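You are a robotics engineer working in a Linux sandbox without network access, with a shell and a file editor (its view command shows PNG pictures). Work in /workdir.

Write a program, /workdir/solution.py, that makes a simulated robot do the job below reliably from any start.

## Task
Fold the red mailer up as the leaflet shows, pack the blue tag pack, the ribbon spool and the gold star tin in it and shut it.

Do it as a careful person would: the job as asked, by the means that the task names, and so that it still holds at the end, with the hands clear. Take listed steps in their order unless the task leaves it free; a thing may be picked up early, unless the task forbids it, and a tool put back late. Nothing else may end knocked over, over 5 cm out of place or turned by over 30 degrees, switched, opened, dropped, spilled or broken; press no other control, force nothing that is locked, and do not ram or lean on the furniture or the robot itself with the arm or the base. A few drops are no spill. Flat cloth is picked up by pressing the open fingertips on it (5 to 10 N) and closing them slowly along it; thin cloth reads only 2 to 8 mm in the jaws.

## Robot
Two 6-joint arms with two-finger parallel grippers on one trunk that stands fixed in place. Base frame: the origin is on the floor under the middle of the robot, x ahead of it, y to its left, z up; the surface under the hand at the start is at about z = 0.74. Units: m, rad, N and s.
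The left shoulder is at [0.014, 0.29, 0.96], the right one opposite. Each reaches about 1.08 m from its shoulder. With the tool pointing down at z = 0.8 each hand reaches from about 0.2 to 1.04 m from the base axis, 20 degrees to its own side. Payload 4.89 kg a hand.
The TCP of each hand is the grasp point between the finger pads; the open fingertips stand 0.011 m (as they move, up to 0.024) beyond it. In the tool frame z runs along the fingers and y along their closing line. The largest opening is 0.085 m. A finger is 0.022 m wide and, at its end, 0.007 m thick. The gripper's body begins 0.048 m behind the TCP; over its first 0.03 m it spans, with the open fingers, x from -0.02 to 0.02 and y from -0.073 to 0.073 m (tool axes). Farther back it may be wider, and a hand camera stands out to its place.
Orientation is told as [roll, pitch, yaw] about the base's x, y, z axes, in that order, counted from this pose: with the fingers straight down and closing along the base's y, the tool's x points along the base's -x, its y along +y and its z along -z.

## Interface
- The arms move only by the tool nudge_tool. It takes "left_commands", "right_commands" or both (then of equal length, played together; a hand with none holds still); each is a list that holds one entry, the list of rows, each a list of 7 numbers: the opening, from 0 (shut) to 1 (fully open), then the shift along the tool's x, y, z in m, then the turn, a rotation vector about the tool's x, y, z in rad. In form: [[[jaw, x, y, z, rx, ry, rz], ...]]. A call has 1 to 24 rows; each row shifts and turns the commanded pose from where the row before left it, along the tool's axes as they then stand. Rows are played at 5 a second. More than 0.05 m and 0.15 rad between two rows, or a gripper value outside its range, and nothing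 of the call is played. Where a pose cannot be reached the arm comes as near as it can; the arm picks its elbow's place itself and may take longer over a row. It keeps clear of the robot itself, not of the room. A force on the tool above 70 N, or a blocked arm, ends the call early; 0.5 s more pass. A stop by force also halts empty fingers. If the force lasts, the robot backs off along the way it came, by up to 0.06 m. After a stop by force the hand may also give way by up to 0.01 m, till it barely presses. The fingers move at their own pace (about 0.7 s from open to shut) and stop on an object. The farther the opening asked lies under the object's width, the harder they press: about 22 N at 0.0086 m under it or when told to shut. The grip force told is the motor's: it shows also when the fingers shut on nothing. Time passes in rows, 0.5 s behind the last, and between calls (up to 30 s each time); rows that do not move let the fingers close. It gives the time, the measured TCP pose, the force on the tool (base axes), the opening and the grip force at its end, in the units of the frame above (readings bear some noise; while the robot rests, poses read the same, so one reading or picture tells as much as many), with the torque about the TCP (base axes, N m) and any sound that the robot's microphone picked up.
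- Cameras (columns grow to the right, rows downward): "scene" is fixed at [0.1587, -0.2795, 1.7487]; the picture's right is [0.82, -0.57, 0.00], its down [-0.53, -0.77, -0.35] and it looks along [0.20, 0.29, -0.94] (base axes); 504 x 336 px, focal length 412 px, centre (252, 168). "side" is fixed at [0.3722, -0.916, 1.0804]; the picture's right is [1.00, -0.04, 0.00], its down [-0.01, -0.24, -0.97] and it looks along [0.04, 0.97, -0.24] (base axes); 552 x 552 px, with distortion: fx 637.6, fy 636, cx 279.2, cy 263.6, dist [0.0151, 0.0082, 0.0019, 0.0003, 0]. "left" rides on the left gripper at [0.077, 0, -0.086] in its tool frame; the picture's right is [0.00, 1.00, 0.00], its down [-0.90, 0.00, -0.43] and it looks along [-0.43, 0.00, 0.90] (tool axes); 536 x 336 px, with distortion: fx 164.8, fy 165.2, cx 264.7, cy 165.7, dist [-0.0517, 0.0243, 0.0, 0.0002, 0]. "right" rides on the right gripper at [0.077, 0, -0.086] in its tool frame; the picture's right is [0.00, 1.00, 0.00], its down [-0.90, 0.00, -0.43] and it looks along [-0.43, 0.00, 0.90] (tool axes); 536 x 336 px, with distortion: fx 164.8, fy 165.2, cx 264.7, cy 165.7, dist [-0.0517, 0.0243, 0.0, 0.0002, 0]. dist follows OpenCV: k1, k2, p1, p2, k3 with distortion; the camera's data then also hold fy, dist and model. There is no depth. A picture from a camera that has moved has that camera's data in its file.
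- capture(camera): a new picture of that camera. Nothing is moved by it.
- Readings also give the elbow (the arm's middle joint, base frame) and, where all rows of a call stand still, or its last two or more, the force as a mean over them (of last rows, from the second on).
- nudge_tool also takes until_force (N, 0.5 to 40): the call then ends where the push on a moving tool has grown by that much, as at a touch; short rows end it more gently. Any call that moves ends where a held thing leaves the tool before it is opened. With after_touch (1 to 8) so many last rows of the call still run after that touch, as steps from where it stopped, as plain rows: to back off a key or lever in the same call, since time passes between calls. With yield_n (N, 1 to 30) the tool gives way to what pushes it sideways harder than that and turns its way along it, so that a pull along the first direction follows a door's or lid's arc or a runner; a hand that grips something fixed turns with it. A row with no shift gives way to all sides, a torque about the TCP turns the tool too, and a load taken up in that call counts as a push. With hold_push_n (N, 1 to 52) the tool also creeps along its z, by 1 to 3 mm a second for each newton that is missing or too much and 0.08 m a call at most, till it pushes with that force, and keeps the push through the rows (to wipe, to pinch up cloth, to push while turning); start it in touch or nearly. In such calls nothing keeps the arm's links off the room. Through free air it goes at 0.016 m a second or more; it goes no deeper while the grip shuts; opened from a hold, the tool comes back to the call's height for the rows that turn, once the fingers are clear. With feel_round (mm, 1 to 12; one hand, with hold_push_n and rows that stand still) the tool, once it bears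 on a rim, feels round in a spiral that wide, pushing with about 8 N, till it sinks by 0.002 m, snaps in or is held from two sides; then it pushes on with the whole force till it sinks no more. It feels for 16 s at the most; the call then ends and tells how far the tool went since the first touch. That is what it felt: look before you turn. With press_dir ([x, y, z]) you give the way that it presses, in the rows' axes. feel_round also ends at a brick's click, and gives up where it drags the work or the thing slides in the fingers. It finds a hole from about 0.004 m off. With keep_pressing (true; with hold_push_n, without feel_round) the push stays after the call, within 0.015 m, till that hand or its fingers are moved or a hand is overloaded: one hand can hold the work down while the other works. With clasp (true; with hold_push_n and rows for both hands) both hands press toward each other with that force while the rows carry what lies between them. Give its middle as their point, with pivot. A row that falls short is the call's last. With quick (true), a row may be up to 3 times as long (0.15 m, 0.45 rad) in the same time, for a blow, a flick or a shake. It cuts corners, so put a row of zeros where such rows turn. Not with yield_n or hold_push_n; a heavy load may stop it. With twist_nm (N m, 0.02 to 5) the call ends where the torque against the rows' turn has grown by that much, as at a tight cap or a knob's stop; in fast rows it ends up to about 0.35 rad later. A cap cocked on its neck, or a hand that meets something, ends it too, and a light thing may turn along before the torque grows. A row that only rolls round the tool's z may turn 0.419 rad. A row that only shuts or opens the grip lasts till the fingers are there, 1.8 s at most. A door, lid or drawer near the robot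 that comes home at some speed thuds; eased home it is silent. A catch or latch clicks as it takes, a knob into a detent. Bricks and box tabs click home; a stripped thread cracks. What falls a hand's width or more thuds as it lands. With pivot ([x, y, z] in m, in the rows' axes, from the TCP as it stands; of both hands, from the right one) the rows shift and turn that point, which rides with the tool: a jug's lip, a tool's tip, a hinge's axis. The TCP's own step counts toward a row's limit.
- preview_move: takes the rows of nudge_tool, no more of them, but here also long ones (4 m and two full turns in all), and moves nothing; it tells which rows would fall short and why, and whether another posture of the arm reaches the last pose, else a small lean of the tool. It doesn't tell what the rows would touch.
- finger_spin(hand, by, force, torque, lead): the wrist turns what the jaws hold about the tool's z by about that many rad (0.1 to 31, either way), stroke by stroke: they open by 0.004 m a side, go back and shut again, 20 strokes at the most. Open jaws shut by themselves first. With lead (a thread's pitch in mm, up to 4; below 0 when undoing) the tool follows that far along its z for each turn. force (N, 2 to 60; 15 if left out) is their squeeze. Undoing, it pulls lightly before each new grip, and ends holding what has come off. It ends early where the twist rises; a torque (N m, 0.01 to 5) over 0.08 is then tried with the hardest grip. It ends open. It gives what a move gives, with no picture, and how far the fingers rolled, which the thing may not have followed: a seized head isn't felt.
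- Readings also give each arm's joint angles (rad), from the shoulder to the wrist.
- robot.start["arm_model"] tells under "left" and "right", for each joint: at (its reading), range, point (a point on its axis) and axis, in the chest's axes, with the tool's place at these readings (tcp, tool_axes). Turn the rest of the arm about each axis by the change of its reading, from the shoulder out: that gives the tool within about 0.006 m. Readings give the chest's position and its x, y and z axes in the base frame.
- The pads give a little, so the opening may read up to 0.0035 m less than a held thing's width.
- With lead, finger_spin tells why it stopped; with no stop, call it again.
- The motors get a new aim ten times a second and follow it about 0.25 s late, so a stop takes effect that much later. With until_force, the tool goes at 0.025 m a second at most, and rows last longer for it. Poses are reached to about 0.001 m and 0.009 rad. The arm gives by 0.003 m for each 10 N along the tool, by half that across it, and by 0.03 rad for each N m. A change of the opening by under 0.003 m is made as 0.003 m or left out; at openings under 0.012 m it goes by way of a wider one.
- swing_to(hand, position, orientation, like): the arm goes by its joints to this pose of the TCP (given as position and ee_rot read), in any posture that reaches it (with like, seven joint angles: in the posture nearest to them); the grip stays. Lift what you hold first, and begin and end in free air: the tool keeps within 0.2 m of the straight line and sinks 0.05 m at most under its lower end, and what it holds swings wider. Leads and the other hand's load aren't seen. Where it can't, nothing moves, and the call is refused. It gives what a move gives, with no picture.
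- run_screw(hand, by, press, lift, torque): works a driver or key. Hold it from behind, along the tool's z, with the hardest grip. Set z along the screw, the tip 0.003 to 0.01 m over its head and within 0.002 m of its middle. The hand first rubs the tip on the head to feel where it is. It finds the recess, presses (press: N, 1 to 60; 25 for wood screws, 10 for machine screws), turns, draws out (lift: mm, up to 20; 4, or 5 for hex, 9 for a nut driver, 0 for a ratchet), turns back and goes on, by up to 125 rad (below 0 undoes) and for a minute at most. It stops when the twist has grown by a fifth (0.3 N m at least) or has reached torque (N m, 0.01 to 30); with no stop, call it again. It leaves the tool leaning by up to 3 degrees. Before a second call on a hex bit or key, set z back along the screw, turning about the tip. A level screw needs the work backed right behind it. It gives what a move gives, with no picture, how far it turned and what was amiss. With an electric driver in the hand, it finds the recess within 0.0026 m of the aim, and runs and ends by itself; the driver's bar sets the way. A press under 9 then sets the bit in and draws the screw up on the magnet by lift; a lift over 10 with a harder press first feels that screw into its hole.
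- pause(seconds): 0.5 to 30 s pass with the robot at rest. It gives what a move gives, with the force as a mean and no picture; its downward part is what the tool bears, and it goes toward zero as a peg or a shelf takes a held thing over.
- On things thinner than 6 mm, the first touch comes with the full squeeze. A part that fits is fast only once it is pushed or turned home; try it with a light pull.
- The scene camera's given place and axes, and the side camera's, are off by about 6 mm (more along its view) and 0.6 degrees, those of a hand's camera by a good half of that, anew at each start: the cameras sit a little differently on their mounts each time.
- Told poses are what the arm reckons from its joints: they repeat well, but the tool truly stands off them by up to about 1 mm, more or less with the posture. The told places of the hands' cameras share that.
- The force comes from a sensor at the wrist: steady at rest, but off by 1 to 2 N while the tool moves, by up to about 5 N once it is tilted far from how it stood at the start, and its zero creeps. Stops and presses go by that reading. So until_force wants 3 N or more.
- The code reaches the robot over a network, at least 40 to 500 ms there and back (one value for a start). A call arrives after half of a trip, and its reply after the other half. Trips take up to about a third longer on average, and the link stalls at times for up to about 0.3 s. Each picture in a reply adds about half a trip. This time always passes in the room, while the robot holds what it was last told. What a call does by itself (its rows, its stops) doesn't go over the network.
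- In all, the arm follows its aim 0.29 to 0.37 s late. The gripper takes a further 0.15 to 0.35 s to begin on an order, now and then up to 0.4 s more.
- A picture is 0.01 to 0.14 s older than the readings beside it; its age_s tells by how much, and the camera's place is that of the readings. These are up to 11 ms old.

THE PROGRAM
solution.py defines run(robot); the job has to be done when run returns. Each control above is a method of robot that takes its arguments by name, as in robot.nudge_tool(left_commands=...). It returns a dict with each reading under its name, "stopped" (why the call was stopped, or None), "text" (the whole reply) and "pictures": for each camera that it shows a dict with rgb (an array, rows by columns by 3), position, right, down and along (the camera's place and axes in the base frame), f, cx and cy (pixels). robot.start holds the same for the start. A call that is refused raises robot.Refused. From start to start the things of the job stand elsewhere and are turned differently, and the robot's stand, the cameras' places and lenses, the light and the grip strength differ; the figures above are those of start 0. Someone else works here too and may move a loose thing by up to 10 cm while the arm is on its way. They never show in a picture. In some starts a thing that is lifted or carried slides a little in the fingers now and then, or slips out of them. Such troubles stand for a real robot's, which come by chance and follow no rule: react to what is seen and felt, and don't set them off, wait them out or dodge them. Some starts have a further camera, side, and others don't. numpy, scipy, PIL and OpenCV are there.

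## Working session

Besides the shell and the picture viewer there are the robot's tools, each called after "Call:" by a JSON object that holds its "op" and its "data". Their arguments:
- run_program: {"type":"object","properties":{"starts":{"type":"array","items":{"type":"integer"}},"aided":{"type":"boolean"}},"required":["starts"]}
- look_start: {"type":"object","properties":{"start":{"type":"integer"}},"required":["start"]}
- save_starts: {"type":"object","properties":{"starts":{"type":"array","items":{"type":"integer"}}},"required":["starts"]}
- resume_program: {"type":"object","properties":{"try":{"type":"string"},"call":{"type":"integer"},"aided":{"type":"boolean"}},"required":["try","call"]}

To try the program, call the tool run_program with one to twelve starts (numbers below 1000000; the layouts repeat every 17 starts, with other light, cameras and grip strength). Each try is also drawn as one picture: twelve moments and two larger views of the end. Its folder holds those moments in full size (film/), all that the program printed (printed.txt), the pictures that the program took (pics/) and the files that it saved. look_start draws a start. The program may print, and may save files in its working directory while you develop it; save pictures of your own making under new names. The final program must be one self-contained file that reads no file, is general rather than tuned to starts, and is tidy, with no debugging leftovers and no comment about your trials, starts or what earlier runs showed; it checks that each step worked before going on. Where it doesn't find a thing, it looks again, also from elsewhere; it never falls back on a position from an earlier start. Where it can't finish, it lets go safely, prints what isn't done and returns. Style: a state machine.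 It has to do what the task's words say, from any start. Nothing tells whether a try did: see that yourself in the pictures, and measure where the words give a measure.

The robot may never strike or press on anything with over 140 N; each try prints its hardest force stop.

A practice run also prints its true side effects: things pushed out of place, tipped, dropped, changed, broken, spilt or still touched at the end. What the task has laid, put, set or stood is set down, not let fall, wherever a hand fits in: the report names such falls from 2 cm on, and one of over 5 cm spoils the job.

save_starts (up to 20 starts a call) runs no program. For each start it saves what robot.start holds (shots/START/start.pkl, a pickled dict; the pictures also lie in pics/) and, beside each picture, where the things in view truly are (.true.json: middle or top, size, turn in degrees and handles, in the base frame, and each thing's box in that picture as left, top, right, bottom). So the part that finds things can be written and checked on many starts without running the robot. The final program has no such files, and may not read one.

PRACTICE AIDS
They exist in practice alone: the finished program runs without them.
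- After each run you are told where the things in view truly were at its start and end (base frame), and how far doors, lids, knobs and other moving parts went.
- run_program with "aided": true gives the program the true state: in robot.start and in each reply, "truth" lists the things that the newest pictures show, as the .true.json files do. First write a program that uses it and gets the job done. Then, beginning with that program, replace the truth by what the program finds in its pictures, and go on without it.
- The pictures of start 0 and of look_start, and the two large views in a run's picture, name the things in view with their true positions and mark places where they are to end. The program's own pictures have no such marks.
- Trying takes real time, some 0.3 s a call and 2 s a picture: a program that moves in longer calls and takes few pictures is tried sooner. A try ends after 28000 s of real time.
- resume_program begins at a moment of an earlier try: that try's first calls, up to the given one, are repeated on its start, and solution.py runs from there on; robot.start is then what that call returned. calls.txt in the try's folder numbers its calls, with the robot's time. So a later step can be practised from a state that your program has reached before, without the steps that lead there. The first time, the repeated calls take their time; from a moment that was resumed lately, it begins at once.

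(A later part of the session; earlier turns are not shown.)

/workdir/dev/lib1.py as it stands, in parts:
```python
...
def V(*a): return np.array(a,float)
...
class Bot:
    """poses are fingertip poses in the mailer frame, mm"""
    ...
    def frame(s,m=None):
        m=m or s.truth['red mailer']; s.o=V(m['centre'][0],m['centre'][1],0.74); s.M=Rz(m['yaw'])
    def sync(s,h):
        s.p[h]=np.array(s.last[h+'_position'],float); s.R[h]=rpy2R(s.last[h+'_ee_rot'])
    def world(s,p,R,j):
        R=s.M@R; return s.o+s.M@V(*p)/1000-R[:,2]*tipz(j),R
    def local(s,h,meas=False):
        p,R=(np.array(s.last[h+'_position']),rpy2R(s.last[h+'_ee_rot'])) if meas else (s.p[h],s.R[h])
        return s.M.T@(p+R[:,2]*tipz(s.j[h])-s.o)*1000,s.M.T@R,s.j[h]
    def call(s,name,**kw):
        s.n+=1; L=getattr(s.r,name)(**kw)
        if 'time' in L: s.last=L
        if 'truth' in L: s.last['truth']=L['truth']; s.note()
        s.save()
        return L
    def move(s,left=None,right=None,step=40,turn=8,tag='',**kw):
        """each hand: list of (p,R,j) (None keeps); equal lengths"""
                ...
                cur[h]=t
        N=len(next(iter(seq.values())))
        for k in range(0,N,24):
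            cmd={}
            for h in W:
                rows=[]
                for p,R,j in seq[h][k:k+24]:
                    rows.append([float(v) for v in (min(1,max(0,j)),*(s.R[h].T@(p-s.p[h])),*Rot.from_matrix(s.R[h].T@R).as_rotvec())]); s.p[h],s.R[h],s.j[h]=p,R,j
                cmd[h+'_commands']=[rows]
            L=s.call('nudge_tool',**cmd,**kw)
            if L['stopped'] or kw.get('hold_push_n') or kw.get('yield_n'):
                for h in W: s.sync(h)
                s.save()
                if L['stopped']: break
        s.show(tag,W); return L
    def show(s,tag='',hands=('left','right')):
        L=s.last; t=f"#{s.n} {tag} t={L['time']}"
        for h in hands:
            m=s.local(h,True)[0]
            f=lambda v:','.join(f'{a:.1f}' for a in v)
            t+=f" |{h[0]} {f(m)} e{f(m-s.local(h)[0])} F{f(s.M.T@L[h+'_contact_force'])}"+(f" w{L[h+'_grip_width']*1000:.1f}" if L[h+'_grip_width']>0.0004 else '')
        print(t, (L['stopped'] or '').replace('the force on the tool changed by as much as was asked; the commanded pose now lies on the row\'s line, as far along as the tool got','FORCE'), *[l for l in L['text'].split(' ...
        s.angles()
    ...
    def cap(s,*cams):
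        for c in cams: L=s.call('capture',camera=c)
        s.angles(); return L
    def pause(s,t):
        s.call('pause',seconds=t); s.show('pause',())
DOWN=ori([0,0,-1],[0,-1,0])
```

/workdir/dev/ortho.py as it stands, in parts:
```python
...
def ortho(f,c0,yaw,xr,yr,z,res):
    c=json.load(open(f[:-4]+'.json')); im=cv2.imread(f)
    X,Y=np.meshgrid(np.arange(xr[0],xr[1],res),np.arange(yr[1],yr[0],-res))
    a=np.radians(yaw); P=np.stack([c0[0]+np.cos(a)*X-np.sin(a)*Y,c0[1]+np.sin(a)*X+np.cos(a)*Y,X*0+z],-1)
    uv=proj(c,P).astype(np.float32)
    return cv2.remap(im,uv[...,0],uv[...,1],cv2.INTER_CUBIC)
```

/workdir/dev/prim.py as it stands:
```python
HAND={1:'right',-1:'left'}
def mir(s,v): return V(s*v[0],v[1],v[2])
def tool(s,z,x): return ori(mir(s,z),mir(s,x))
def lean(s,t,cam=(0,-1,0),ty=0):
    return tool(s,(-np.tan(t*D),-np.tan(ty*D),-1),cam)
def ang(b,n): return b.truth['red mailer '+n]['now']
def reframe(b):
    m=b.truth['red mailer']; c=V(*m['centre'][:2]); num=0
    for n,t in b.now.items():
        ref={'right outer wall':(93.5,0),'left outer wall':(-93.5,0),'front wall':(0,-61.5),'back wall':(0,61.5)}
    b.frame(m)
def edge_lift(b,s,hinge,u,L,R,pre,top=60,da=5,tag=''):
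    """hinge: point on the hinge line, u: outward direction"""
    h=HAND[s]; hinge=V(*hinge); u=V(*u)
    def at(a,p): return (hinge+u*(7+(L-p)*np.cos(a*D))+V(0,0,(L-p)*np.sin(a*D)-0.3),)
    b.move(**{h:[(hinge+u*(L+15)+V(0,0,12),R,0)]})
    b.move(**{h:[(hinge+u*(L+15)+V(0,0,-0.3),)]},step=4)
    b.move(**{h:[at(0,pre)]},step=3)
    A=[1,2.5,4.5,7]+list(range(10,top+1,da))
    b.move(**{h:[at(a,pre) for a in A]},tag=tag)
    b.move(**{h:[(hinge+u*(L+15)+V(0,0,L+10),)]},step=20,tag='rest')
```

View /workdir/start0/pics/000_scene.png

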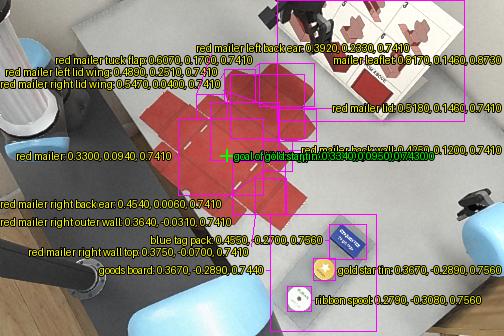

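View /workdir/start0/pics/000_side.png

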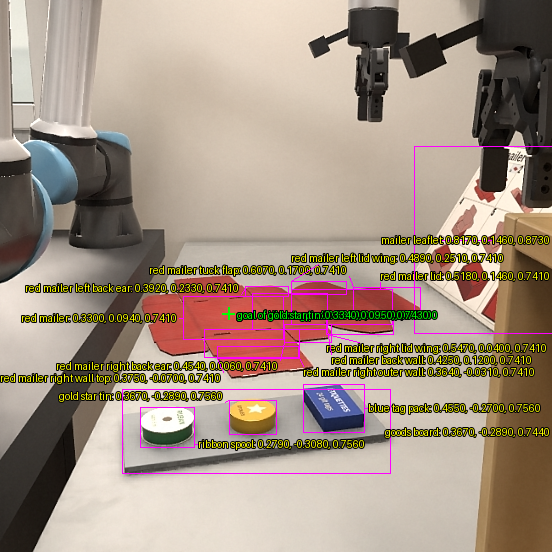

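```bash
cd /workdir; cat dev/ortho.py; cat dev/m.py; cat dev/last.sh; ls shots/0 shots/0/pics; python3 -c "
import json,glob
for s in range(17):
    f=sorted(glob.glob(f'shots/{s}/pics/*scene*.true.json'))[0]
    T=json.load(open(f))
    T=T if isinstance(T,list) else T.get('things',T)
    d={t['name']:t for t in T}
    m=d.get('red mailer'); g=d.get('goods board'); l=d.get('mailer leaflet')
    print(s, m and (m['centre'][:2],m['yaw']), g and (g['centre'][:2],g['yaw']), l and (l['centre'][:2],l['yaw']), len(glob.glob(f'shots/{s}/pics/*side.png')))
"; cat shots/0/pics/*scene*.true.json | tr -d ' \n' | cut -c1-5000
```

```text
import json,cv2,numpy as np,sys
def proj(c,P):
    d=P-np.array(c['position']); z=d@np.array(c['along']); x=d@np.array(c['right'])/z; y=d@np.array(c['down'])/z
    k=c.get('dist',[0]*5); r2=x*x+y*y; s=1+k[0]*r2+k[1]*r2**2+k[4]*r2**3
    xd=x*s+2*k[2]*x*y+k[3]*(r2+2*x*x); yd=y*s+k[2]*(r2+2*y*y)+2*k[3]*x*y
    return np.stack([c['f']*xd+c['cx'],c.get('fy',c['f'])*yd+c['cy']],-1)
def ortho(f,c0,yaw,xr,yr,z,res):
    c=json.load(open(f[:-4]+'.json')); im=cv2.imread(f)
    X,Y=np.meshgrid(np.arange(xr[0],xr[1],res),np.arange(yr[1],yr[0],-res))
    a=np.radians(yaw); P=np.stack([c0[0]+np.cos(a)*X-np.sin(a)*Y,c0[1]+np.sin(a)*X+np.cos(a)*Y,X*0+z],-1)
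    uv=proj(c,P).astype(np.float32)
    return cv2.remap(im,uv[...,0],uv[...,1],cv2.INTER_CUBIC)
import sys,cv2,numpy as np,glob,os
# m.py out ncols scale files...
out,n,sc=sys.argv[1],int(sys.argv[2]),float(sys.argv[3])
ims=[]
for f in sys.argv[4:]:
    crop=None
    if ':' in f: f,c=f.split(':'); crop=list(map(int,c.split(',')))
    im=cv2.imread(f)
    if crop: im=im[crop[1]:crop[3],crop[0]:crop[2]]
    im=cv2.resize(im,None,fx=sc,fy=sc,interpolation=cv2.INTER_CUBIC if sc>1 else cv2.INTER_AREA)
    cv2.putText(im,os.path.basename(f)[:-4],(4,14),0,0.5,(0,255,0),1)
    ims.append(im)
H=max(i.shape[0] for i in ims);W=max(i.shape[1] for i in ims)
r=(len(ims)+n-1)//n
M=np.zeros((H*r,W*n,3),np.uint8)
for k,i in enumerate(ims): M[k//n*H:k//n*H+i.shape[0],k%n*W:k%n*W+i.shape[1]]=i
cv2.imwrite(out,M)
cat $(ls -d /workdir/runs/* | tail -1)/printed.txt | sed 's/the force on the tool changed.*/FORCE/' | cut -c1-${1:-190}
shots/0:
pics
start.pkl

shots/0/pics:
000_left.json
000_left.png
000_left.true.json
000_right.json
000_right.png
000_right.true.json
000_scene.json
000_scene.png
000_scene.true.json
000_side.json
000_side.png
000_side.true.json
0 ([0.33, 0.094], -75.0) ([0.367, -0.289], -78.0) ([0.817, 0.146], -84.0) 1
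1 ([0.365, 0.1], -62.0) None ([0.911, 0.114], -95.0) 1
2 ([0.338, 0.142], -96.0) ([0.402, -0.184], -92.0) ([0.798, 0.071], -94.0) 1
3 ([0.382, 0.092], -62.0) ([0.439, -0.256], -92.0) ([0.911, -0.009], -94.0) 1
4 ([0.321, 0.151], -104.0) ([0.376, -0.187], -75.0) ([0.833, 0.243], -79.0) 1
5 ([0.429, 0.119], -87.0) ([0.499, -0.274], -93.0) None 1
6 ([0.422, 0.112], -95.0) ([0.42, -0.31], -161.0) None 1
7 ([0.394, 0.166], -89.0) None ([0.909, 0.187], -91.0) 1
8 ([0.459, 0.168], -73.0) None None 1
9 ([0.441, 0.099], -81.0) ([0.488, -0.225], -80.0) None 1
10 ([0.367, 0.063], -120.0) None ([0.88, -0.006], -89.0) 1
11 ([0.406, 0.103], -85.0) ([0.458, -0.289], -87.0) None 1
12 ([0.319, 0.172], -79.0) ([0.402, -0.222], -92.0) ([0.853, 0.051], -88.0) 1
13 ([0.453, 0.184], -89.0) None None 1
14 ([0.447, 0.252], -84.0) ([0.484, -0.137], -86.0) None 1
15 ([0.407, 0.256], -68.0) ([0.47, -0.111], -92.0) None 1
16 ([0.699, 0.136], -129.0) ([0.494, -0.112], -148.0) None 1
{"time_s":0.0,"things":[{"name":"redmailer","centre":[0.33,0.094,0.741],"size":[0.186,0.123,0.003],"yaw":-75.0,"tilt":0,"foot_top_z":[0.74,0.743],"box":[178,119,263,195]},{"name":"bluetagpack","centre":[0.455,-0.27,0.756],"size":[0.075,0.045,0.016],"yaw":-78.0,"tilt":0,"foot_top_z":[0.748,0.764],"box":[329,224,366,259]},{"name":"redmailerinside","top":[0.334,0.095,0.743],"size":[0.142,0.096],"yaw":-75.0},{"name":"ribbonspool","centre":[0.279,-0.308,0.756],"size":[0.054,0.054,0.016],"yaw":-78.0,"tilt":0,"foot_top_z":[0.748,0.764],"box":[287,286,311,311]},{"name":"goldstartin","centre":[0.367,-0.289,0.756],"size":[0.05,0.05,0.016],"yaw":-78.0,"tilt":0,"foot_top_z":[0.748,0.764],"box":[313,258,335,280]},{"name":"redmailerlid","centre":[0.518,0.146,0.741],"moves":"turns","axis":[0.26,-0.96,0.0],"pivot":[0.46,0.13,0.741],"now":-0.0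,"shut_open":[90.0,0.0],"box":[230,74,304,138]},{"name":"redmailerrightlidwing","centre":[0.547,0.04,0.741],"handles":[[0.566,0.016,0.741]],"moves":"turns","axis":[-0.96,-0.26,0.0],"pivot":[0.538,0.066,0.741],"now":0.0,"shut_open":[90.0,0.0],"box":[278,109,316,141]},{"name":"redmailertuckflap","centre":[0.607,0.17,0.741],"handles":[[0.631,0.177,0.741]],"moves":"turns","axis":[0.26,-0.96,0.0],"pivot":[0.575,0.161,0.741],"now":-0.0,"shut_open":[90.0,0.0],"box":[259,63,314,106]},{"name":"redmailerbackwall","centre":[0.425,0.12,0.741],"moves":"turns","axis":[0.26,-0.96,0.0],"pivot":[0.389,0.111,0.741],"now":-0.0,"shut_open":[90.0,0.0],"box":[210,102,279,160]},{"name":"redmailerrightbackear","centre":[0.454,0.006,0.741],"handles":[[0.456,-0.016,0.741]],"moves":"turns","axis":[-0.96,-0.26,0.0],"pivot":[0.449,0.034,0.741],"now":0.0,"shut_open":[90.0,0.0],"box":[263,141,292,171]},{"name":"mailerleaflet","centre":[0.817,0.146,0.873],"size":[0.42,0.193,0.265],"yaw":-84.0,"tilt":0,"foot_top_z":[0.74,1.005],"box":[277,0,464,121]},{"name":"redmailerleftlidwing","centre":[0.489,0.251,0.741],"handles":[[0.493,0.282,0.741]],"moves":"turns","axis":[0.96,0.26,0.0],"pivot":[0.494,0.224,0.741],"now":0.0,"shut_open":[90.0,0.0],"box":[224,69,255,102]},{"name":"goodsboard","centre":[0.367,-0.289,0.744],"size":[0.11,0.27,0.008],"yaw":-78.0,"tilt":0,"foot_top_z":[0.74,0.748],"box":[270,214,376,331]},{"name":"redmailerleftbackear","centre":[0.392,0.233,0.741],"handles":[[0.383,0.253,0.741]],"moves":"turns","axis":[0.96,0.26,0.0],"pivot":[0.402,0.207,0.741],"now":0.0,"shut_open":[90.0,0.0],"box":[196,94,227,119]},{"name":"redmailerrightouterwall","centre":[0.364,-0.031,0.741],"moves":"turns","axis":[-0.96,-0.26,0.0],"pivot":[0.355,0.004,0.741],"now":0.0,"shut_open":[90.0,0.0],"box":[232,161,285,214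]},{"name":"redmailerrightwalltop","centre":[0.375,-0.07,0.741],"moves":"turns","axis":[-0.96,-0.26,0.0],"pivot":[0.374,-0.066,0.741],"now":0.0,"shut_open":[90.0,0.0],"box":[255,178,286,214]}]}
```

```bash
cd /workdir; cut -c1-200 runs/015_start14/printed.txt | tail -22; ls runs/015_start14 runs/015_start14/film; python3 -c "
import pickle,numpy as np
s=pickle.load(open('shots/14/start.pkl','rb'))
print([k for k in s])
import json
print(json.dumps(s['arm_model'],default=lambda a:np.round(a,4).tolist()))
"
```

```text
#2  t=4.6 |l 28.0,0.0,119.9 e0.0,0.0,-0.1 F-0.3,-0.3,1.0 |r 27.9,-150.3,120.5 e-0.1,-0.3,0.5 F0.1,0.7,0.3  >> 
#3  t=7.0 |l 27.7,0.2,6.1 e-0.3,0.2,12.1 F0.7,-6.1,43.4  >> 
#4  t=8.6 |r 28.5,-150.1,12.5 e0.5,-1.2,0.5 F-0.6,0.4,0.5  >> 
#5  t=10.4 |r 28.5,-149.7,-0.0 e0.5,-0.8,0.3 F-0.0,0.5,0.1  >> 
#6  t=12.9 |r 28.0,-131.4,2.6 e0.0,-1.5,2.9 F-0.4,-3.5,6.3  >> 
#7 front t=17.0 |r 28.4,-100.4,53.5 e0.4,-1.2,0.6 F-0.0,-0.1,-0.2  >> 
#8 rest t=19.4 |r 28.3,-149.5,82.3 e0.3,-0.6,-0.1 F0.0,0.1,0.1  >> 
#9  t=24.1 |l -29.9,-0.0,20.3 e0.1,-0.0,0.3 F0.2,0.3,1.0 |r 260.4,-0.6,60.3 e0.4,-0.6,0.3 F-0.8,-0.0,0.5  >>  @0,0,2 y-84
#10  t=26.0 |l -30.0,-0.1,5.8 e-0.0,-0.1,11.8 F2.1,-6.1,41.8  >>  @0,0,1 y-84
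#11  t=28.2 |r 258.7,0.2,11.8 e0.4,0.2,-0.2 F-0.7,0.7,0.1  >> 
#12  t=30.0 |r 258.2,-0.4,0.2 e-0.1,-0.4,0.5 F0.0,0.1,0.3  >> 
#13  t=32.0 |r 244.2,0.5,2.2 e0.9,0.5,2.5 F2.8,-0.7,6.7  >> 
#14 right t=36.5 |r 200.7,0.1,62.5 e1.0,0.1,0.5 F0.3,-0.0,-0.5  >> 
#15 rest t=38.3 |r 259.2,-0.5,83.1 e0.9,-0.5,-0.2 F-0.6,0.2,-0.4  >> 
#16  t=41.7 |l -5.3,157.8,19.6 e-5.3,-32.2,-0.4 F-0.7,-0.4,0.9 |r 57.0,261.6,83.6 e57.0,-73.4,3.6 F-0.6,-0.1,-0.2  >>  @0,0,2 y-84
#17  t=43.5 |l -5.6,158.0,6.0 e-5.6,-32.0,12.0 F1.0,-7.4,32.9  >> 
#18  t=44.9 |r 56.6,261.4,16.8 e56.6,-73.7,4.8 F-0.6,0.1,-0.1  >> 
#19  t=46.8 |r 57.2,262.4,3.6 e57.2,-72.7,3.9 F-0.2,0.2,0.5  >> 
#20  t=49.2 |r 50.8,245.0,4.0 e50.8,-72.1,4.3 F-0.2,0.3,-0.5  >> 
#21 tuck t=53.2 |r 41.8,218.5,52.0 e41.8,-70.6,3.8 F-0.3,0.3,-0.1  >>  @0,1,2 y-84
#22 rest t=54.9 |r 57.2,261.9,80.3 e57.2,-73.2,4.3 F-0.1,-0.1,-0.3  >> 
>> 
runs/015_start14:
calls.txt
film
film.png
pics
printed.txt
solution.py
states.pkl

runs/015_start14/film:
00_0s.png
01_7s.png
02_13s.png
03_19s.png
04_26s.png
05_32s.png
06_32s.png
07_38s.png
08_44s.png
09_49s.png
10_55s.png
11_56s.png
['stopped', 'text', 'time', 'left_position', 'left_ee_rot', 'left_contact_force', 'left_torque', 'left_grip_width', 'left_grasp_force', 'left_joint angles', 'left_elbow', 'right_position', 'right_ee_rot', 'right_contact_force', 'right_torque', 'right_grip_width', 'right_grasp_force', 'right_joint angles', 'right_elbow', 'chest position', 'chest axes', 'pictures', 'arm_model']
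{"left": {"at": [-0.02059, 0.00227, 0.0, 1.73782, 1.74114, 1.56608, -0.01676], "range": [[-2.96706, 2.96706], [-1.65806, 1.95477], [0.0, 0.0], [0.03491, 2.86234], [-1.15192, 4.76475], [-2.96706, 2.96706], [-3.05433, 3.05433]], "point": [[0.06, 0.42, 0.0], [0.0628, 0.282, 0.0], [0.0628, 0.282, 0.0], [0.0611, 0.413, 0.425], [0.4474, 0.421, 0.359], [0.45, 0.294, 0.359], [0.5501, 0.2956, 0.2591]], "axis": [[0.0, 0.0, -1.0], [-0.0205, 0.9998, 0.0], [0.0, 0.0, 0.0], [-0.0205, 0.9998, 0.0], [0.0205, -0.9998, 0.0], [0.9998, 0.0205, 0.0012], [-0.0013, 0.0046, 1.0]], "slides": [false, false, false, false, false, false, false], "tcp": [0.5503, 0.2949, 0.117], "tool_axes": [[-1.0, -0.0037, -0.0012], [-0.0037, 1.0, -0.0046], [0.0013, -0.0046, -1.0]]}, "right": {"at": [0.07138, 0.33528, 0.0, 1.60239, 1.93749, 1.57045, 0.07086], "range": [[-2.96706, 2.96706], [-1.65806, 1.95477], [0.0, 0.0], [0.03491, 2.86234], [-1.15192, 4.76475], [-2.96706, 2.96706], [-3.05433, 3.05433]], "point": [[0.06, -0.42, 0.0], [0.0502, -0.2824, 0.0], [0.0502, -0.2824, 0.0], [0.199, -0.403, 0.4013], [0.564, -0.3769, 0.2607], [0.5549, -0.2502, 0.2607], [0.6546, -0.2431, 0.1607]], "axis": [[0.0, 0.0, 1.0], [-0.0714, 0.9974, 0.0], [0.0, 0.0, 0.0], [-0.0714, 0.9974, 0.0], [0.0714, -0.9974, 0.0], [-0.9974, -0.0714, 0.0001], [-0.0001, 0.0003, -1.0]], "slides": [false, false, false, false, false, false, false], "tcp": [0.6546, -0.243, 0.0187], "tool_axes": [[-1.0, -0.0005, 0.0001], [-0.0005, 1.0, 0.0003], [-0.0001, 0.0003, -1.0]]}}
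```

```bash
cd /workdir; python3 dev/m.py tmp/a.png 2 1 runs/015_start14/film/01_7s.png runs/015_start14/film/08_44s.png; head -c 1500 runs/015_start14/calls.txt; python3 -c "
import pickle
s=pickle.load(open('shots/14/start.pkl','rb')); print(s['text'][:1500])"
```

```text
1 0.2 s capture
2 4.6 s nudge_tool
3 7.0 s nudge_tool
4 8.6 s nudge_tool
5 10.4 s nudge_tool
6 12.9 s nudge_tool
7 17.0 s nudge_tool
8 19.4 s nudge_tool
9 24.1 s nudge_tool
10 26.0 s nudge_tool
11 28.2 s nudge_tool
12 30.0 s nudge_tool
13 32.0 s nudge_tool
14 36.5 s nudge_tool
15 38.3 s nudge_tool
16 41.7 s nudge_tool
17 43.5 s nudge_tool
18 44.9 s nudge_tool
19 46.8 s nudge_tool
20 49.2 s nudge_tool
21 53.2 s nudge_tool
22 54.9 s nudge_tool
23 55.3 s capture
time: 0.0
left_position: [0.5502, 0.295, 1.077]
left_ee_rot: [-0.005, -0.002, 0.004]
left_contact_force: [0.0, 0.0, 0.0]
left_torque: [0.0, 0.0, 0.0]
left_grip_width: 0.0851
left_grasp_force: 0.2
left_joint angles: [-0.021, 0.002, 0.0, 1.738, 1.742, 1.566, -0.017]
left_elbow: [0.0611, 0.4131, 1.385]
right_position: [0.6547, -0.2429, 0.9787]
right_ee_rot: [0.0, 0.0, 0.0]
right_contact_force: [0.0, 0.0, 0.0]
right_torque: [0.0, 0.0, 0.0]
right_grip_width: 0.0851
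right_grasp_force: 0.0
right_joint angles: [0.072, 0.335, 0.0, 1.602, 1.937, 1.571, 0.072]
right_elbow: [0.199, -0.403, 1.361]
chest position: [-0.0, 0.0001, 0.96]
chest axes: [[1.0, 0.0, 0.0], [0.0, 1.0, 0.0], [0.0, 0.0, 1.0]]
```

View /workdir/tmp/a.png

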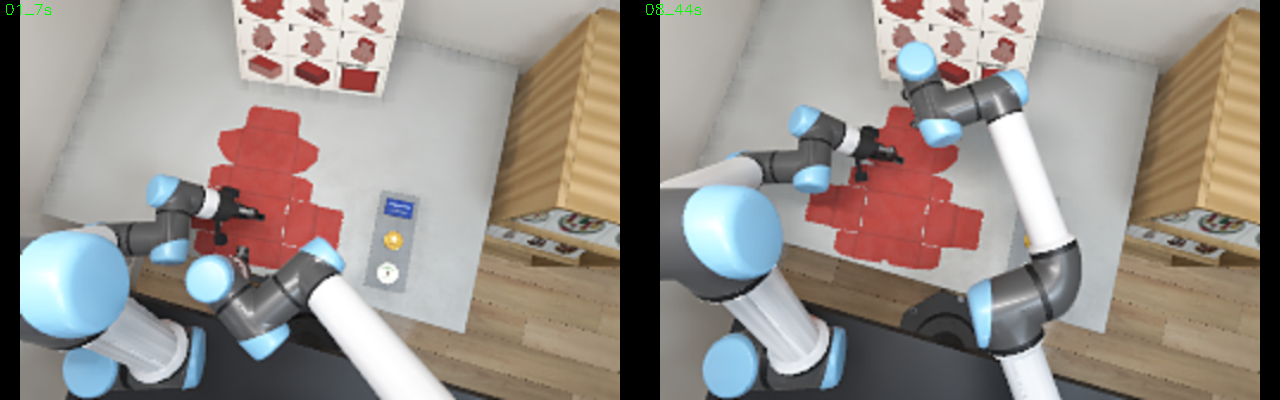

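```bash
cd /workdir; cat >> dev/prim.py <<'EOF'
def mv(b,h,w,**kw): return b.move(**{h:w},**kw)
def press(b,h,p,R,j=0,depth=8,hi=14):
    mv(b,h,[((p[0],p[1],hi),R,j),((p[0],p[1],5),),((p[0],p[1],1),),((p[0],p[1],3-depth),)],tag='press')
def lift2(b,s,hinge,u,L,R,pre,top=70,tag=''):
    h=HAND[s]; hinge=V(*hinge); u=V(*u); Z=V(0,0,1)
    mv(b,h,[(hinge+u*(L+7+7)+Z*5,R,0)])
    mv(b,h,[(hinge+u*(L+7+7)-Z*4,)],step=3,until_force=3,tag='table')
    z0=b.local(h,True)[0][2]
    mv(b,h,[(hinge+u*(L+7+7)+Z*(z0+0.3),),(hinge+u*(L+7-6)+Z*(z0+0.3),)],step=3,until_force=3,tag='edge')
    L1=(b.local(h,True)[0]-hinge)@u-7
    def at(a,p,dz=0): return (hinge+u*(7+(L1-p)*np.cos(a*D))+Z*((L1-p)*np.sin(a*D)+z0+dz),)
    mv(b,h,[at(0,0,-2.5),at(0,pre/2,-2.5),at(0,pre,-2.5)],tag='pre')
    mv(b,h,[at(0,pre,-1)]+[at(a,pre) for a in [1,2.5,4.5,7,10]],tag='10')
    mv(b,h,[at(a,pre) for a in range(15,top+1,5)],tag=tag)
    mv(b,h,[(hinge+u*(L+15)+Z*(L+10),)],step=20,tag='rest')
def chain(a,r=222,X=58):
    off=np.interp(a,[15,90,135],[23,12,12])
    return (V(X,61.5+r*np.cos(a*D)+off*np.sin(a*D),1.5+r*np.sin(a*D)-off*np.cos(a*D)),)
EOF
cat > dev/e9.py <<'EOF'
def run(robot):
    b=Bot(robot)
    b.cap('side')
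    HL=lean(-1,40); X=28
    RY=tool(1,(0,0,-1),(1,0,0))
    b.move(left=((X,10,120),HL,0),right=((X,-150,120),RY,0))
    press(b,'left',(X,10),HL)
    lift2(b,1,(X,-61.5,0),(0,-1,0),72.4,RY,7,tag='front')
    b.move(left=[((X,10,70),),((-35,-100,70),)],right=[((200,-100,130),),((200,275,130),lean(1,60))])
    b.cap('side'); b.frame()
    fa=lambda a,r=55:(V(-35,-61.5-r*np.cos(a*D),3+r*np.sin(a*D)),)
    b.move(left=[fa(a) for a in (45,35,25,15,8,3)],right=[((170,275,45),)],tag='seesaw')
    b.cap('side')
    b.move(right=((58,275,45),))
    b.move(left=[fa(a) for a in (8,15,25,35,45)]+[((-35,-100,70),),((20,30,50),)],tag='off')
    b.cap('side')
    b.move(left=((20,30,14),),step=10)
    press(b,'left',(20,30),HL)
    b.move(right=[chain(a) for a in range(20,76,5)],tag='sweep')
    b.cap('side')
    b.move(right=[chain(a) for a in range(70,19,-10)]+[(chain(20)[0]+V(120,0,0),)],tag='back')
    b.cap('side')
    RT=lean(1,20,ty=-20)
    b.move(left=[((20,30,10),),((20,45,10),),((20,45,-5),)],right=[((220,100,150),),((200,-150,150),RY),((50,-150,40),)])
    fw=lambda a,r:(V(50,-61.5-r*np.cos(a*D)-7,r*np.sin(a*D)-6),)
    b.move(right=[fw(a,72) for a in range(20,91,10)],tag='front90')
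    fw2=lambda a,r:(V(50,-61.5-r*np.cos(a*D)-7-1.5*np.sin(a*D),1.5+r*np.sin(a*D)-1.5*np.cos(a*D)),)
    b.move(right=[fw2(a,64) for a in range(100,141,8)],tag='front140')
    b.pause(8)
    b.move(right=[fw2(a,64) for a in range(130,59,-14)]+[((50,-130,120),)],tag='frontrest')
    b.cap('side')
EOF
cat dev/lib1.py dev/prim.py dev/e9.py > solution.py
```

```text
(no output)
```

Call:
{"op": "run_program", "data": {"starts": [9], "aided": true}}

```text
start 9: the program ran to its end; ended at 59 s after 30 calls; force stops 0; side effects: none; picture: runs/016_start9/film.png
truly, at the start (base frame, m): red mailer middle [0.441, 0.099, 0.741], turned -81.0 degrees; blue tag pack middle [0.577, -0.21, 0.756], turned -80.0 degrees; red mailer inside top [0.445, 0.1, 0.743], turned -81.0 degrees; ribbon spool middle [0.399, -0.24, 0.756], turned -80.0 degrees; gold star tin middle [0.488, -0.225, 0.756], turned -80.0 degrees; red mailer back wall middle [0.538, 0.115, 0.741], turned to -0.0 degrees (shut 90.0, open 0.0); red mailer left back ear middle [0.518, 0.231, 0.741], turned to 0.0 degrees (shut 90.0, open 0.0); red mailer lid middle [0.633, 0.131, 0.741], turned to -0.0 degrees (shut 90.0, open 0.0); red mailer left lid wing middle [0.616, 0.239, 0.741], turned to 0.0 degrees (shut 90.0, open 0.0); red mailer left outer wall middle [0.42, 0.227, 0.741], turned to 0.0 degrees (shut 90.0, open 0.0); red mailer right back ear middle [0.556, -0.001, 0.741], turned to 0.0 degrees (shut 90.0, open 0.0); red mailer right lid wing middle [0.651, 0.023, 0.741], turned to 0.0 degrees (shut 90.0, open 0.0); red mailer left wall top middle [0.414, 0.267, 0.741], turned to 0.0 degrees (shut 90.0, open 0.0); goods board middle [0.488, -0.225, 0.744], turned -80.0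 degrees; red mailer tuck flap middle [0.725, 0.146, 0.741], turned to -0.0 degrees (shut 90.0, open 0.0); red mailer right outer wall middle [0.463, -0.029, 0.741], turned to 0.0 degrees (shut 90.0, open 0.0)
truly, at the end (base frame, m): red mailer middle [0.45, 0.1, 0.742], turned -80.0 degrees; blue tag pack middle [0.577, -0.21, 0.756], turned -80.0 degrees; red mailer inside top [0.453, 0.101, 0.743], turned -80.0 degrees; ribbon spool middle [0.399, -0.24, 0.756], turned -80.0 degrees; gold star tin middle [0.488, -0.225, 0.756], turned -80.0 degrees; red mailer back wall middle [0.546, 0.117, 0.741], turned to -0.0 degrees (shut 90.0, open 0.0); red mailer right back ear middle [0.565, 0.001, 0.742], turned to 0.0 degrees (shut 90.0, open 0.0); red mailer left back ear middle [0.525, 0.232, 0.742], turned to 0.0 degrees (shut 90.0, open 0.0); red mailer right outer wall middle [0.471, -0.028, 0.741], turned to -0.0 degrees (shut 90.0, open 0.0); red mailer lid middle [0.641, 0.133, 0.742], turned to 0.0 degrees (shut 90.0, open 0.0); red mailer front wall middle [0.353, 0.084, 0.742], turned to 0.0 degrees (shut 90.0, open 0.0); red mailer left outer wall middle [0.428, 0.228, 0.741], turned to -0.0 degrees (shut 90.0, open 0.0); red mailer right front ear middle [0.374, -0.032, 0.742], turned to 0.0 degrees (shut 90.0, open 0.0); red mailer right wall top middle [0.478, -0.067, 0.741], turned to 0.0 degrees (shut 90.0, open 0.0); red mailer right lid wing middle [0.66, 0.025, 0.742], turned to 0.0 degrees (shut 90.0, open 0.0); red mailer left lid wing middle [0.623, 0.241, 0.742], turned to 0.0 degrees (shut 90.0, open 0.0)
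truly, parts that move: red mailer back wall turns from 90 (shut) to 0 (open) degrees: -0 at the start, -0 to -0 on the way, -0 at the end; red mailer left back ear turns from 90 (shut) to 0 (open) degrees: 0 at the start, 0 to 0 on the way, 0 at the end; red mailer lid turns from 90 (shut) to 0 (open) degrees: -0 at the start, -0 to -0 on the way, 0 at the end; red mailer left lid wing turns from 90 (shut) to 0 (open) degrees: 0 at the start, 0 to 0 on the way, 0 at the end; red mailer left outer wall turns from 90 (shut) to 0 (open) degrees: 0 at the start, 0 to 0 on the way, -0 at the end; red mailer right back ear turns from 90 (shut) to 0 (open) degrees: 0 at the start, 0 to 0 on the way, 0 at the end; red mailer right lid wing turns from 90 (shut) to 0 (open) degrees: 0 at the start, 0 to 0 on the way, 0 at the end; red mailer left wall top turns from 90 (shut) to 0 (open) degrees: 0 at the start, 0 to 0 on the way, 0 at the end
>>  @0,0,1 y-81
#2  t=3.7 |l 27.8,9.5,120.6 e-0.2,-0.5,0.6 F-0.4,1.1,0.1 |r 28.3,-150.7,119.4 e0.3,-0.7,-0.6 F0.8,0.9,0.1  >> 
#3 press t=5.6 |l 28.4,9.7,4.7 e0.4,-0.3,9.7 F-1.1,-2.8,30.3  >>  @0,1,1 y-81
#4  t=6.8 |r 28.0,-148.9,5.0 e0.0,-1.0,-0.0 F0.2,-0.3,0.6  >> 
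#5 table t=8.2 |r 27.8,-149.0,-0.2 e0.0,0.0,0.0 F-0.2,0.2,0.6 stopped in row 3 (right hand): FORCE >> 
#6 edge t=10.1 |r 28.5,-138.8,0.3 e0.0,0.0,0.0 F-0.1,-0.1,-0.2 stopped in row 6 (right hand): FORCE >>  @1,4,1 y-80
#7 pre t=11.3 |r 27.8,-133.7,-0.1 e-0.2,-1.9,2.6 F0.3,-7.1,9.5  >>  @0,6,2 y-80
#8 10 t=13.2 |r 28.0,-130.9,10.2 e0.0,0.0,-0.6 F0.2,-0.1,-0.9  >>  @0,9,2 y-80
#9 front t=16.2 |r 27.9,-89.8,59.2 e-0.1,0.3,-0.1 F-0.2,-0.7,-0.8  >> 
#10 rest t=17.7 |r 27.4,-149.5,81.4 e-0.6,-0.6,-1.0 F0.4,-0.2,-0.5  >> 
#11  t=22.2 |l -35.6,-100.0,79.9 e-0.6,-0.0,9.9 F-0.4,2.3,-0.1 |r 199.4,275.5,130.9 e-0.6,0.5,0.9 F-2.0,0.3,-0.6  >> 
>> 
#13 seesaw t=23.9 |l -35.4,-106.9,43.7 e-0.4,9.6,37.9 F-1.3,2.4,-0.1 |r 170.1,275.3,45.3 e0.1,0.3,0.3 F-2.2,0.4,0.6  >>  @0,0,2 y-80
>> 
#15  t=25.2 |r 58.3,274.7,45.2 e0.3,-0.3,0.2 F-2.1,0.3,0.1  >> 
#16 off t=27.9 |l 20.0,38.6,88.3 e0.0,8.6,38.3 F-0.6,0.8,-0.5  >> 
>> 
#18  t=29.4 |l 19.5,38.8,52.0 e-0.5,8.8,38.0 F-0.5,1.6,0.6  >> 
#19 press t=30.9 |l 19.7,38.5,33.6 e-0.3,8.5,38.6 F-0.6,1.5,-0.5  >> 
#20 sweep t=34.0 |r 58.0,132.9,212.6 e-0.0,0.2,0.3 F-2.5,0.8,-0.6  >> 
>> 
#22 back t=37.7 |r 178.6,277.7,57.0 e0.6,-0.1,0.5 F-2.1,0.7,0.2  >> 
>> 
#25  t=44.2 |l 20.1,53.9,33.2 e0.1,8.9,38.2 F-1.1,1.9,-0.1 |r 50.6,-149.9,38.7 e0.6,0.1,-1.3 F0.8,0.2,0.3  >> 
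#26 front90 t=46.4 |r 50.8,-68.5,65.4 e0.8,0.0,-0.6 F-0.2,-0.1,-0.7  >> 
#27 front140 t=48.3 |r 50.7,-19.6,42.7 e0.7,0.8,-1.1 F0.2,-0.0,0.1  >> 
#28 pause t=56.8  >> 
#29 frontrest t=59.1 |r 50.3,-130.2,118.7 e0.3,-0.2,-1.3 F0.2,0.3,-0.7  >> 
>>
```

```bash
cd /workdir; cat > dev/kin.py <<'EOF'
import numpy as np, pickle
from scipy.spatial.transform import Rotation as Rot
def rod(a,t):
    K=np.array([[0,-a[2],a[1]],[a[2],0,-a[0]],[-a[1],a[0],0]]); return np.eye(3)+np.sin(t)*K+(1-np.cos(t))*K@K
class Arm:
    def __init__(s,start,h):
        m=start['arm_model'][h]; k=[0,1,3,4,5,6]; s.c=np.array(start['chest position'])
        s.q0=np.array(m['at'])[k]; s.lim=np.array(m['range'])[k]; s.P=np.array(m['point'])[k]+s.c
        s.A=np.array(m['axis'])[k]; s.A/=np.linalg.norm(s.A,axis=1)[:,None]; s.t=np.array(m['tcp'])+s.c; s.R=np.array(m['tool_axes']).T
    def fk(s,q):
        R=np.eye(3);o=np.zeros(3);P=[];A=[]
        for i in range(6):
            p=R@s.P[i]+o;a=R@s.A[i];P.append(p);A.append(a)
            r=rod(a,q[i]-s.q0[i]);R=r@R;o=r@(o-p)+p
        return R@s.t+o,R@s.R,np.array(P),np.array(A)
    def ik(s,p,R,q,n=30):
        q=q.copy()
        for _ in range(n):
            t,Rc,P,A=s.fk(q); e=np.r_[p-t,0.3*Rot.from_matrix(R@Rc.T).as_rotvec()]
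            if np.abs(e).max()<2e-4: break
            J=np.r_[np.cross(A,t-P).T,0.3*A.T]
            d=J.T@np.linalg.solve(J@J.T+2e-4*np.eye(6),e); d*=min(1,0.4/np.abs(d).max())
            q=np.clip(q+d,s.lim[:,0],s.lim[:,1])
        return q,np.abs(e).max()
EOF
cat > dev/e10.py <<'EOF'
def run(robot):
    b=Bot(robot,(16,12))
    q=lambda h:np.round(b.last[h+'_joint angles'],2)
    print(q('left'))
    L=b.move(left=((-35,-110,20),),tag='down'); print(L['text'][:400]); print(q('left')); b.sync('left')
    def pv(h,p,R):
        P,RR=b.world(p,R,0)
        L=b.call('preview_move',**{h+'_commands':[[[0,*(b.R[h].T@(P-b.p[h])),*Rot.from_matrix(b.R[h].T@RR).as_rotvec()]]]})
        print(p,{k:v for k,v in L.items() if k not in('truth','pictures','text')} if b.n<16 else '',L['text'][:420].replace('\n',' | '))
    pv('left',(-35,-110,5),lean(-1,40))
    pv('left',(-250,0,5),DOWN)
    pv('left',(-135,70,10),lean(-1,45))
    b.move(left=[((0,0,100),),((0,0,30),DOWN)],right=[((200,0,150),DOWN),((262,0,20),)]); b.sync('left'); b.cap('scene'); b.frame()
    for z in (5,3,2,1,0,-2,-4,-7,-10):
        b.move(left=((0,0,z),),right=((262,0,z-3),),tag=str(z))
    b.move(right=((262,0,-0.5),))
    b.move(right=((245,0,-0.5),),tag='push')
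    for k in range(3):
        b.call('pause',seconds=1); b.show('p')
EOF
cat dev/lib1.py dev/prim.py dev/e10.py > solution.py
```

```text
(no output)
```

Call:
{"op": "resume_program", "data": {"try": "016_start9", "call": 12, "aided": true}}

```text
start 9: the program ran to its end; ended at 41 s after 20 calls; force stops 0; side effects: gift mailer is still touched; gift mailer right inner is still touched; picture: runs/017_start9/film.png
truly, at the start (base frame, m): red mailer middle [0.441, 0.099, 0.741], turned -81.0 degrees; blue tag pack middle [0.577, -0.21, 0.756], turned -80.0 degrees; red mailer inside top [0.445, 0.1, 0.743], turned -81.0 degrees; ribbon spool middle [0.399, -0.24, 0.756], turned -80.0 degrees; gold star tin middle [0.488, -0.225, 0.756], turned -80.0 degrees; red mailer back wall middle [0.538, 0.115, 0.741], turned to -0.0 degrees (shut 90.0, open 0.0); red mailer left back ear middle [0.518, 0.231, 0.741], turned to 0.0 degrees (shut 90.0, open 0.0); red mailer lid middle [0.633, 0.131, 0.741], turned to -0.0 degrees (shut 90.0, open 0.0); red mailer left lid wing middle [0.616, 0.239, 0.741], turned to 0.0 degrees (shut 90.0, open 0.0); red mailer left outer wall middle [0.42, 0.227, 0.741], turned to 0.0 degrees (shut 90.0, open 0.0); red mailer right back ear middle [0.556, -0.001, 0.741], turned to 0.0 degrees (shut 90.0, open 0.0); red mailer right lid wing middle [0.651, 0.023, 0.741], turned to 0.0 degrees (shut 90.0, open 0.0); red mailer left wall top middle [0.414, 0.267, 0.741], turned to 0.0 degrees (shut 90.0, open 0.0); goods board middle [0.488, -0.225, 0.744], turned -80.0 degrees; red mailer tuck flap middle [0.725, 0.146, 0.741], turned to -0.0 degrees (shut 90.0, open 0.0); red mailer right outer wall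 middle [0.463, -0.029, 0.741], turned to 0.0 degrees (shut 90.0, open 0.0)
truly, at the end (base frame, m): red mailer middle [0.45, 0.1, 0.741], turned -80.0 degrees; blue tag pack middle [0.571, -0.167, 0.756], turned -79.0 degrees; red mailer inside top [0.454, 0.101, 0.743], turned -80.0 degrees; ribbon spool middle [0.383, -0.147, 0.748], turned -83.0 degrees; gold star tin middle [0.481, -0.198, 0.756], turned -82.0 degrees; red mailer right inner wall middle [0.485, -0.106, 0.741], turned to 0.0 degrees (shut 90.0, open 0.0); red mailer right wall top middle [0.478, -0.067, 0.741], turned to -0.0 degrees (shut 90.0, open 0.0); goods board middle [0.488, -0.225, 0.744], turned -80.0 degrees; red mailer back wall middle [0.546, 0.117, 0.741], turned to 0.0 degrees (shut 90.0, open 0.0); red mailer front wall middle [0.353, 0.084, 0.741], turned to 0.0 degrees (shut 90.0, open 0.0); red mailer right outer wall middle [0.471, -0.028, 0.741], turned to 0.0 degrees (shut 90.0, open 0.0); red mailer left outer wall middle [0.428, 0.228, 0.741], turned to 0.0 degrees (shut 90.0, open 0.0); red mailer right back ear middle [0.565, 0.001, 0.742], turned to 0.0 degrees (shut 90.0, open 0.0); red mailer right front ear middle [0.374, -0.032, 0.742], turned to 0.0 degrees (shut 90.0, open 0.0); red mailer left back ear middle [0.525, 0.232, 0.742], turned to 0.0 degrees (shut 90.0, open 0.0); red mailer left front ear middle [0.335, 0.2, 0.742], turned to 0.0 degrees (shut 90.0, open 0.0)
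truly, parts that move: red mailer back wall turns from 90 (shut) to 0 (open) degrees: -0 at the start, -0 to -0 on the way, 0 at the end; red mailer left back ear turns from 90 (shut) to 0 (open) degrees: 0 at the start, 0 to 0 on the way, 0 at the end; red mailer lid turns from 90 (shut) to 0 (open) degrees: -0 at the start, -0 to -0 on the way, 0 at the end; red mailer left lid wing turns from 90 (shut) to 0 (open) degrees: 0 at the start, 0 to 0 on the way, 0 at the end; red mailer left outer wall turns from 90 (shut) to 0 (open) degrees: 0 at the start, 0 to 0 on the way, 0 at the end; red mailer right back ear turns from 90 (shut) to 0 (open) degrees: 0 at the start, 0 to 0 on the way, 0 at the end; red mailer right lid wing turns from 90 (shut) to 0 (open) degrees: 0 at the start, 0 to 0 on the way, 0 at the end; red mailer left wall top turns from 90 (shut) to 0 (open) degrees: 0 at the start, 0 to 0 on the way, 0 at the end
.26, 0.19, -0.19]
left_grip_width: 0.0
left_grasp_force: 33.7
left_joint angles: [-0.014, 0.164, 0.0, 2.784, 3.067, 0.869, 0.183]
left_elbow: [0.13, 0.4141, 1.379]
left hand out of reach, approached as far as the arm can: row 1 (row 1: the arm would meet the rob
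[-0.01  0.16  0.    2.78  3.07  0.87  0.18]
(-35, -110, 5) {'stopped': None, 'left hand would fall short': "row 1 (row 1: the arm would meet the robot's body; short by 0.06 m and 0.0 rad; no clear posture reaches the last pose from here; it does with the tool turned by [-0.209, 0.105, -0.122] rad about the base axes)"} left hand would fall short: row 1 (row 1: the arm would meet the robot's body; short by 0.06 m and 0.0 rad; no clear posture reaches the last pose from here; it does with the tool turned by [-0.209, 0.105, -0.122] rad about the base axes)
(-250, 0, 5) {'stopped': None, 'every row is in reach': ''} every row is in reach
(-135, 70, 10)  every row is in reach
#17  t=26.7 |l -0.8,-0.3,29.7 e-0.8,-0.3,-0.3 F0.2,0.4,0.6 |r 262.8,0.1,20.1 e0.8,0.1,0.1 F-0.4,-0.4,0.1  >> 
>> 
#19 5 t=27.6 |l 0.5,0.5,5.2 e0.5,0.5,0.2 F0.1,0.4,0.2 |r 262.4,0.2,2.1 e0.4,0.2,0.1 F0.4,-0.2,0.2  >>  @0,0,2 y-80
#20 3 t=28.5 |l 0.3,0.6,3.0 e0.3,0.6,-0.0 F-0.6,0.0,0.5 |r 262.2,0.2,1.7 e0.2,0.2,1.7 F0.3,-0.2,2.0  >> 
#21 2 t=29.4 |l 0.7,0.6,2.5 e0.7,0.6,0.5 F-0.3,0.7,1.6 |r 262.2,0.2,1.7 e0.2,0.2,2.7 F0.4,-1.4,6.7  >>  @0,0,1 y-80
#22 1 t=30.2 |l 0.7,0.6,2.4 e0.7,0.6,1.4 F-0.6,0.4,2.9 |r 262.1,0.2,1.7 e0.1,0.2,3.7 F0.9,-1.9,9.1  >> 
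#23 0 t=31.1 |l 0.7,0.7,2.4 e0.7,0.7,2.4 F-1.0,0.2,5.6 |r 262.1,0.3,1.7 e0.1,0.3,4.7 F0.6,-2.2,11.6  >> 
#24 -2 t=31.9 |l 0.7,0.7,2.3 e0.7,0.7,4.3 F-1.7,-0.7,10.7 |r 262.2,0.3,1.6 e0.2,0.3,6.6 F0.8,-3.1,16.9  >> 
#25 -4 t=32.8 |l 0.7,0.7,2.2 e0.7,0.7,6.2 F-2.5,-1.6,16.4 |r 262.2,0.2,1.6 e0.2,0.2,8.6 F0.9,-4.2,21.5  >> 
#26 -7 t=33.6 |l 0.7,0.6,2.1 e0.7,0.6,9.1 F-3.9,-3.0,23.8 |r 260.6,0.4,0.6 e-1.4,0.4,10.6 F-4.3,-5.9,27.5  >> 
#27 -10 t=34.5 |l 0.7,0.7,2.0 e0.7,0.7,12.0 F-4.8,-4.5,32.1 |r 259.9,0.6,-0.2 e-2.1,0.6,12.8 F-7.8,-4.3,31.6  >> 
#28  t=35.4 |r 262.4,-0.2,1.6 e0.4,-0.2,2.1 F-0.9,0.6,4.9  >> 
#29 push t=36.2 |r 247.8,-0.6,0.3 e2.8,-0.6,0.8 F9.6,-0.6,4.2  >> 
#30 p t=37.8 |l 0.7,0.7,2.0 e0.7,0.7,12.0 F-5.8,-5.4,32.7 |r 246.2,-0.3,2.2 e1.2,-0.3,2.7 F4.8,-0.6,8.1  >> 
#31 p t=39.3 |l 0.7,0.7,2.0 e0.7,0.7,12.0 F-6.0,-5.2,32.4 |r 246.2,-0.3,2.2 e1.2,-0.3,2.7 F4.9,-0.4,8.2  >> 
#32 p t=40.9 |l 0.7,0.7,2.0 e0.7,0.7,12.0 F-6.0,-5.2,32.3 |r 246.1,-0.3,2.2 e1.1,-0.3,2.7 F4.7,-0.6,8.0  >>
```

```bash
cd /workdir
cat > tmp/lay.py <<'EOF'
import sys,json,glob,cv2,numpy as np
sys.path.insert(0,'dev'); from ortho import *
ims=[]
for s in range(17):
    d={}
    for f in glob.glob(f'shots/{s}/pics/*.true.json'):
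        for t in json.load(open(f))['things']: d[t['name']]=t
    im=ortho(f'shots/{s}/pics/000_scene.png',(0,0),-90,(-0.7,0.6),(0.05,1.25),0.74,0.004)
    px=lambda x,y:(int((-y+0.7)/0.004),int((1.25-x)/0.004))
    for n,col in(('goods board',(0,255,255)),('mailer leaflet',(255,0,255)),('red mailer',(0,255,0))):
        if n in d:
            t=d[n];a=np.radians(t['yaw']);u=np.array([np.cos(a),np.sin(a)]);v=np.array([-u[1],u[0]])
            P=[px(*(np.array(t['centre'][:2])+i*u*t['size'][0]/2+j*v*t['size'][1]/2)) for i,j in((1,1),(1,-1),(-1,-1),(-1,1))]
            cv2.polylines(im,[np.array(P)],True,col,1)
    for y in(-.42,.42): cv2.circle(im,px(.06,y),75,(255,128,0),1)
    cv2.putText(im,str(s),(4,16),0,0.6,(0,255,0),2); ims.append(im)
ims.append(ims[0]*0)
cv2.imwrite('tmp/a.png',np.vstack([np.hstack(ims[i:i+6]) for i in range(0,18,6)]))
EOF
python3 tmp/lay.py
```

```text
(no output)
```

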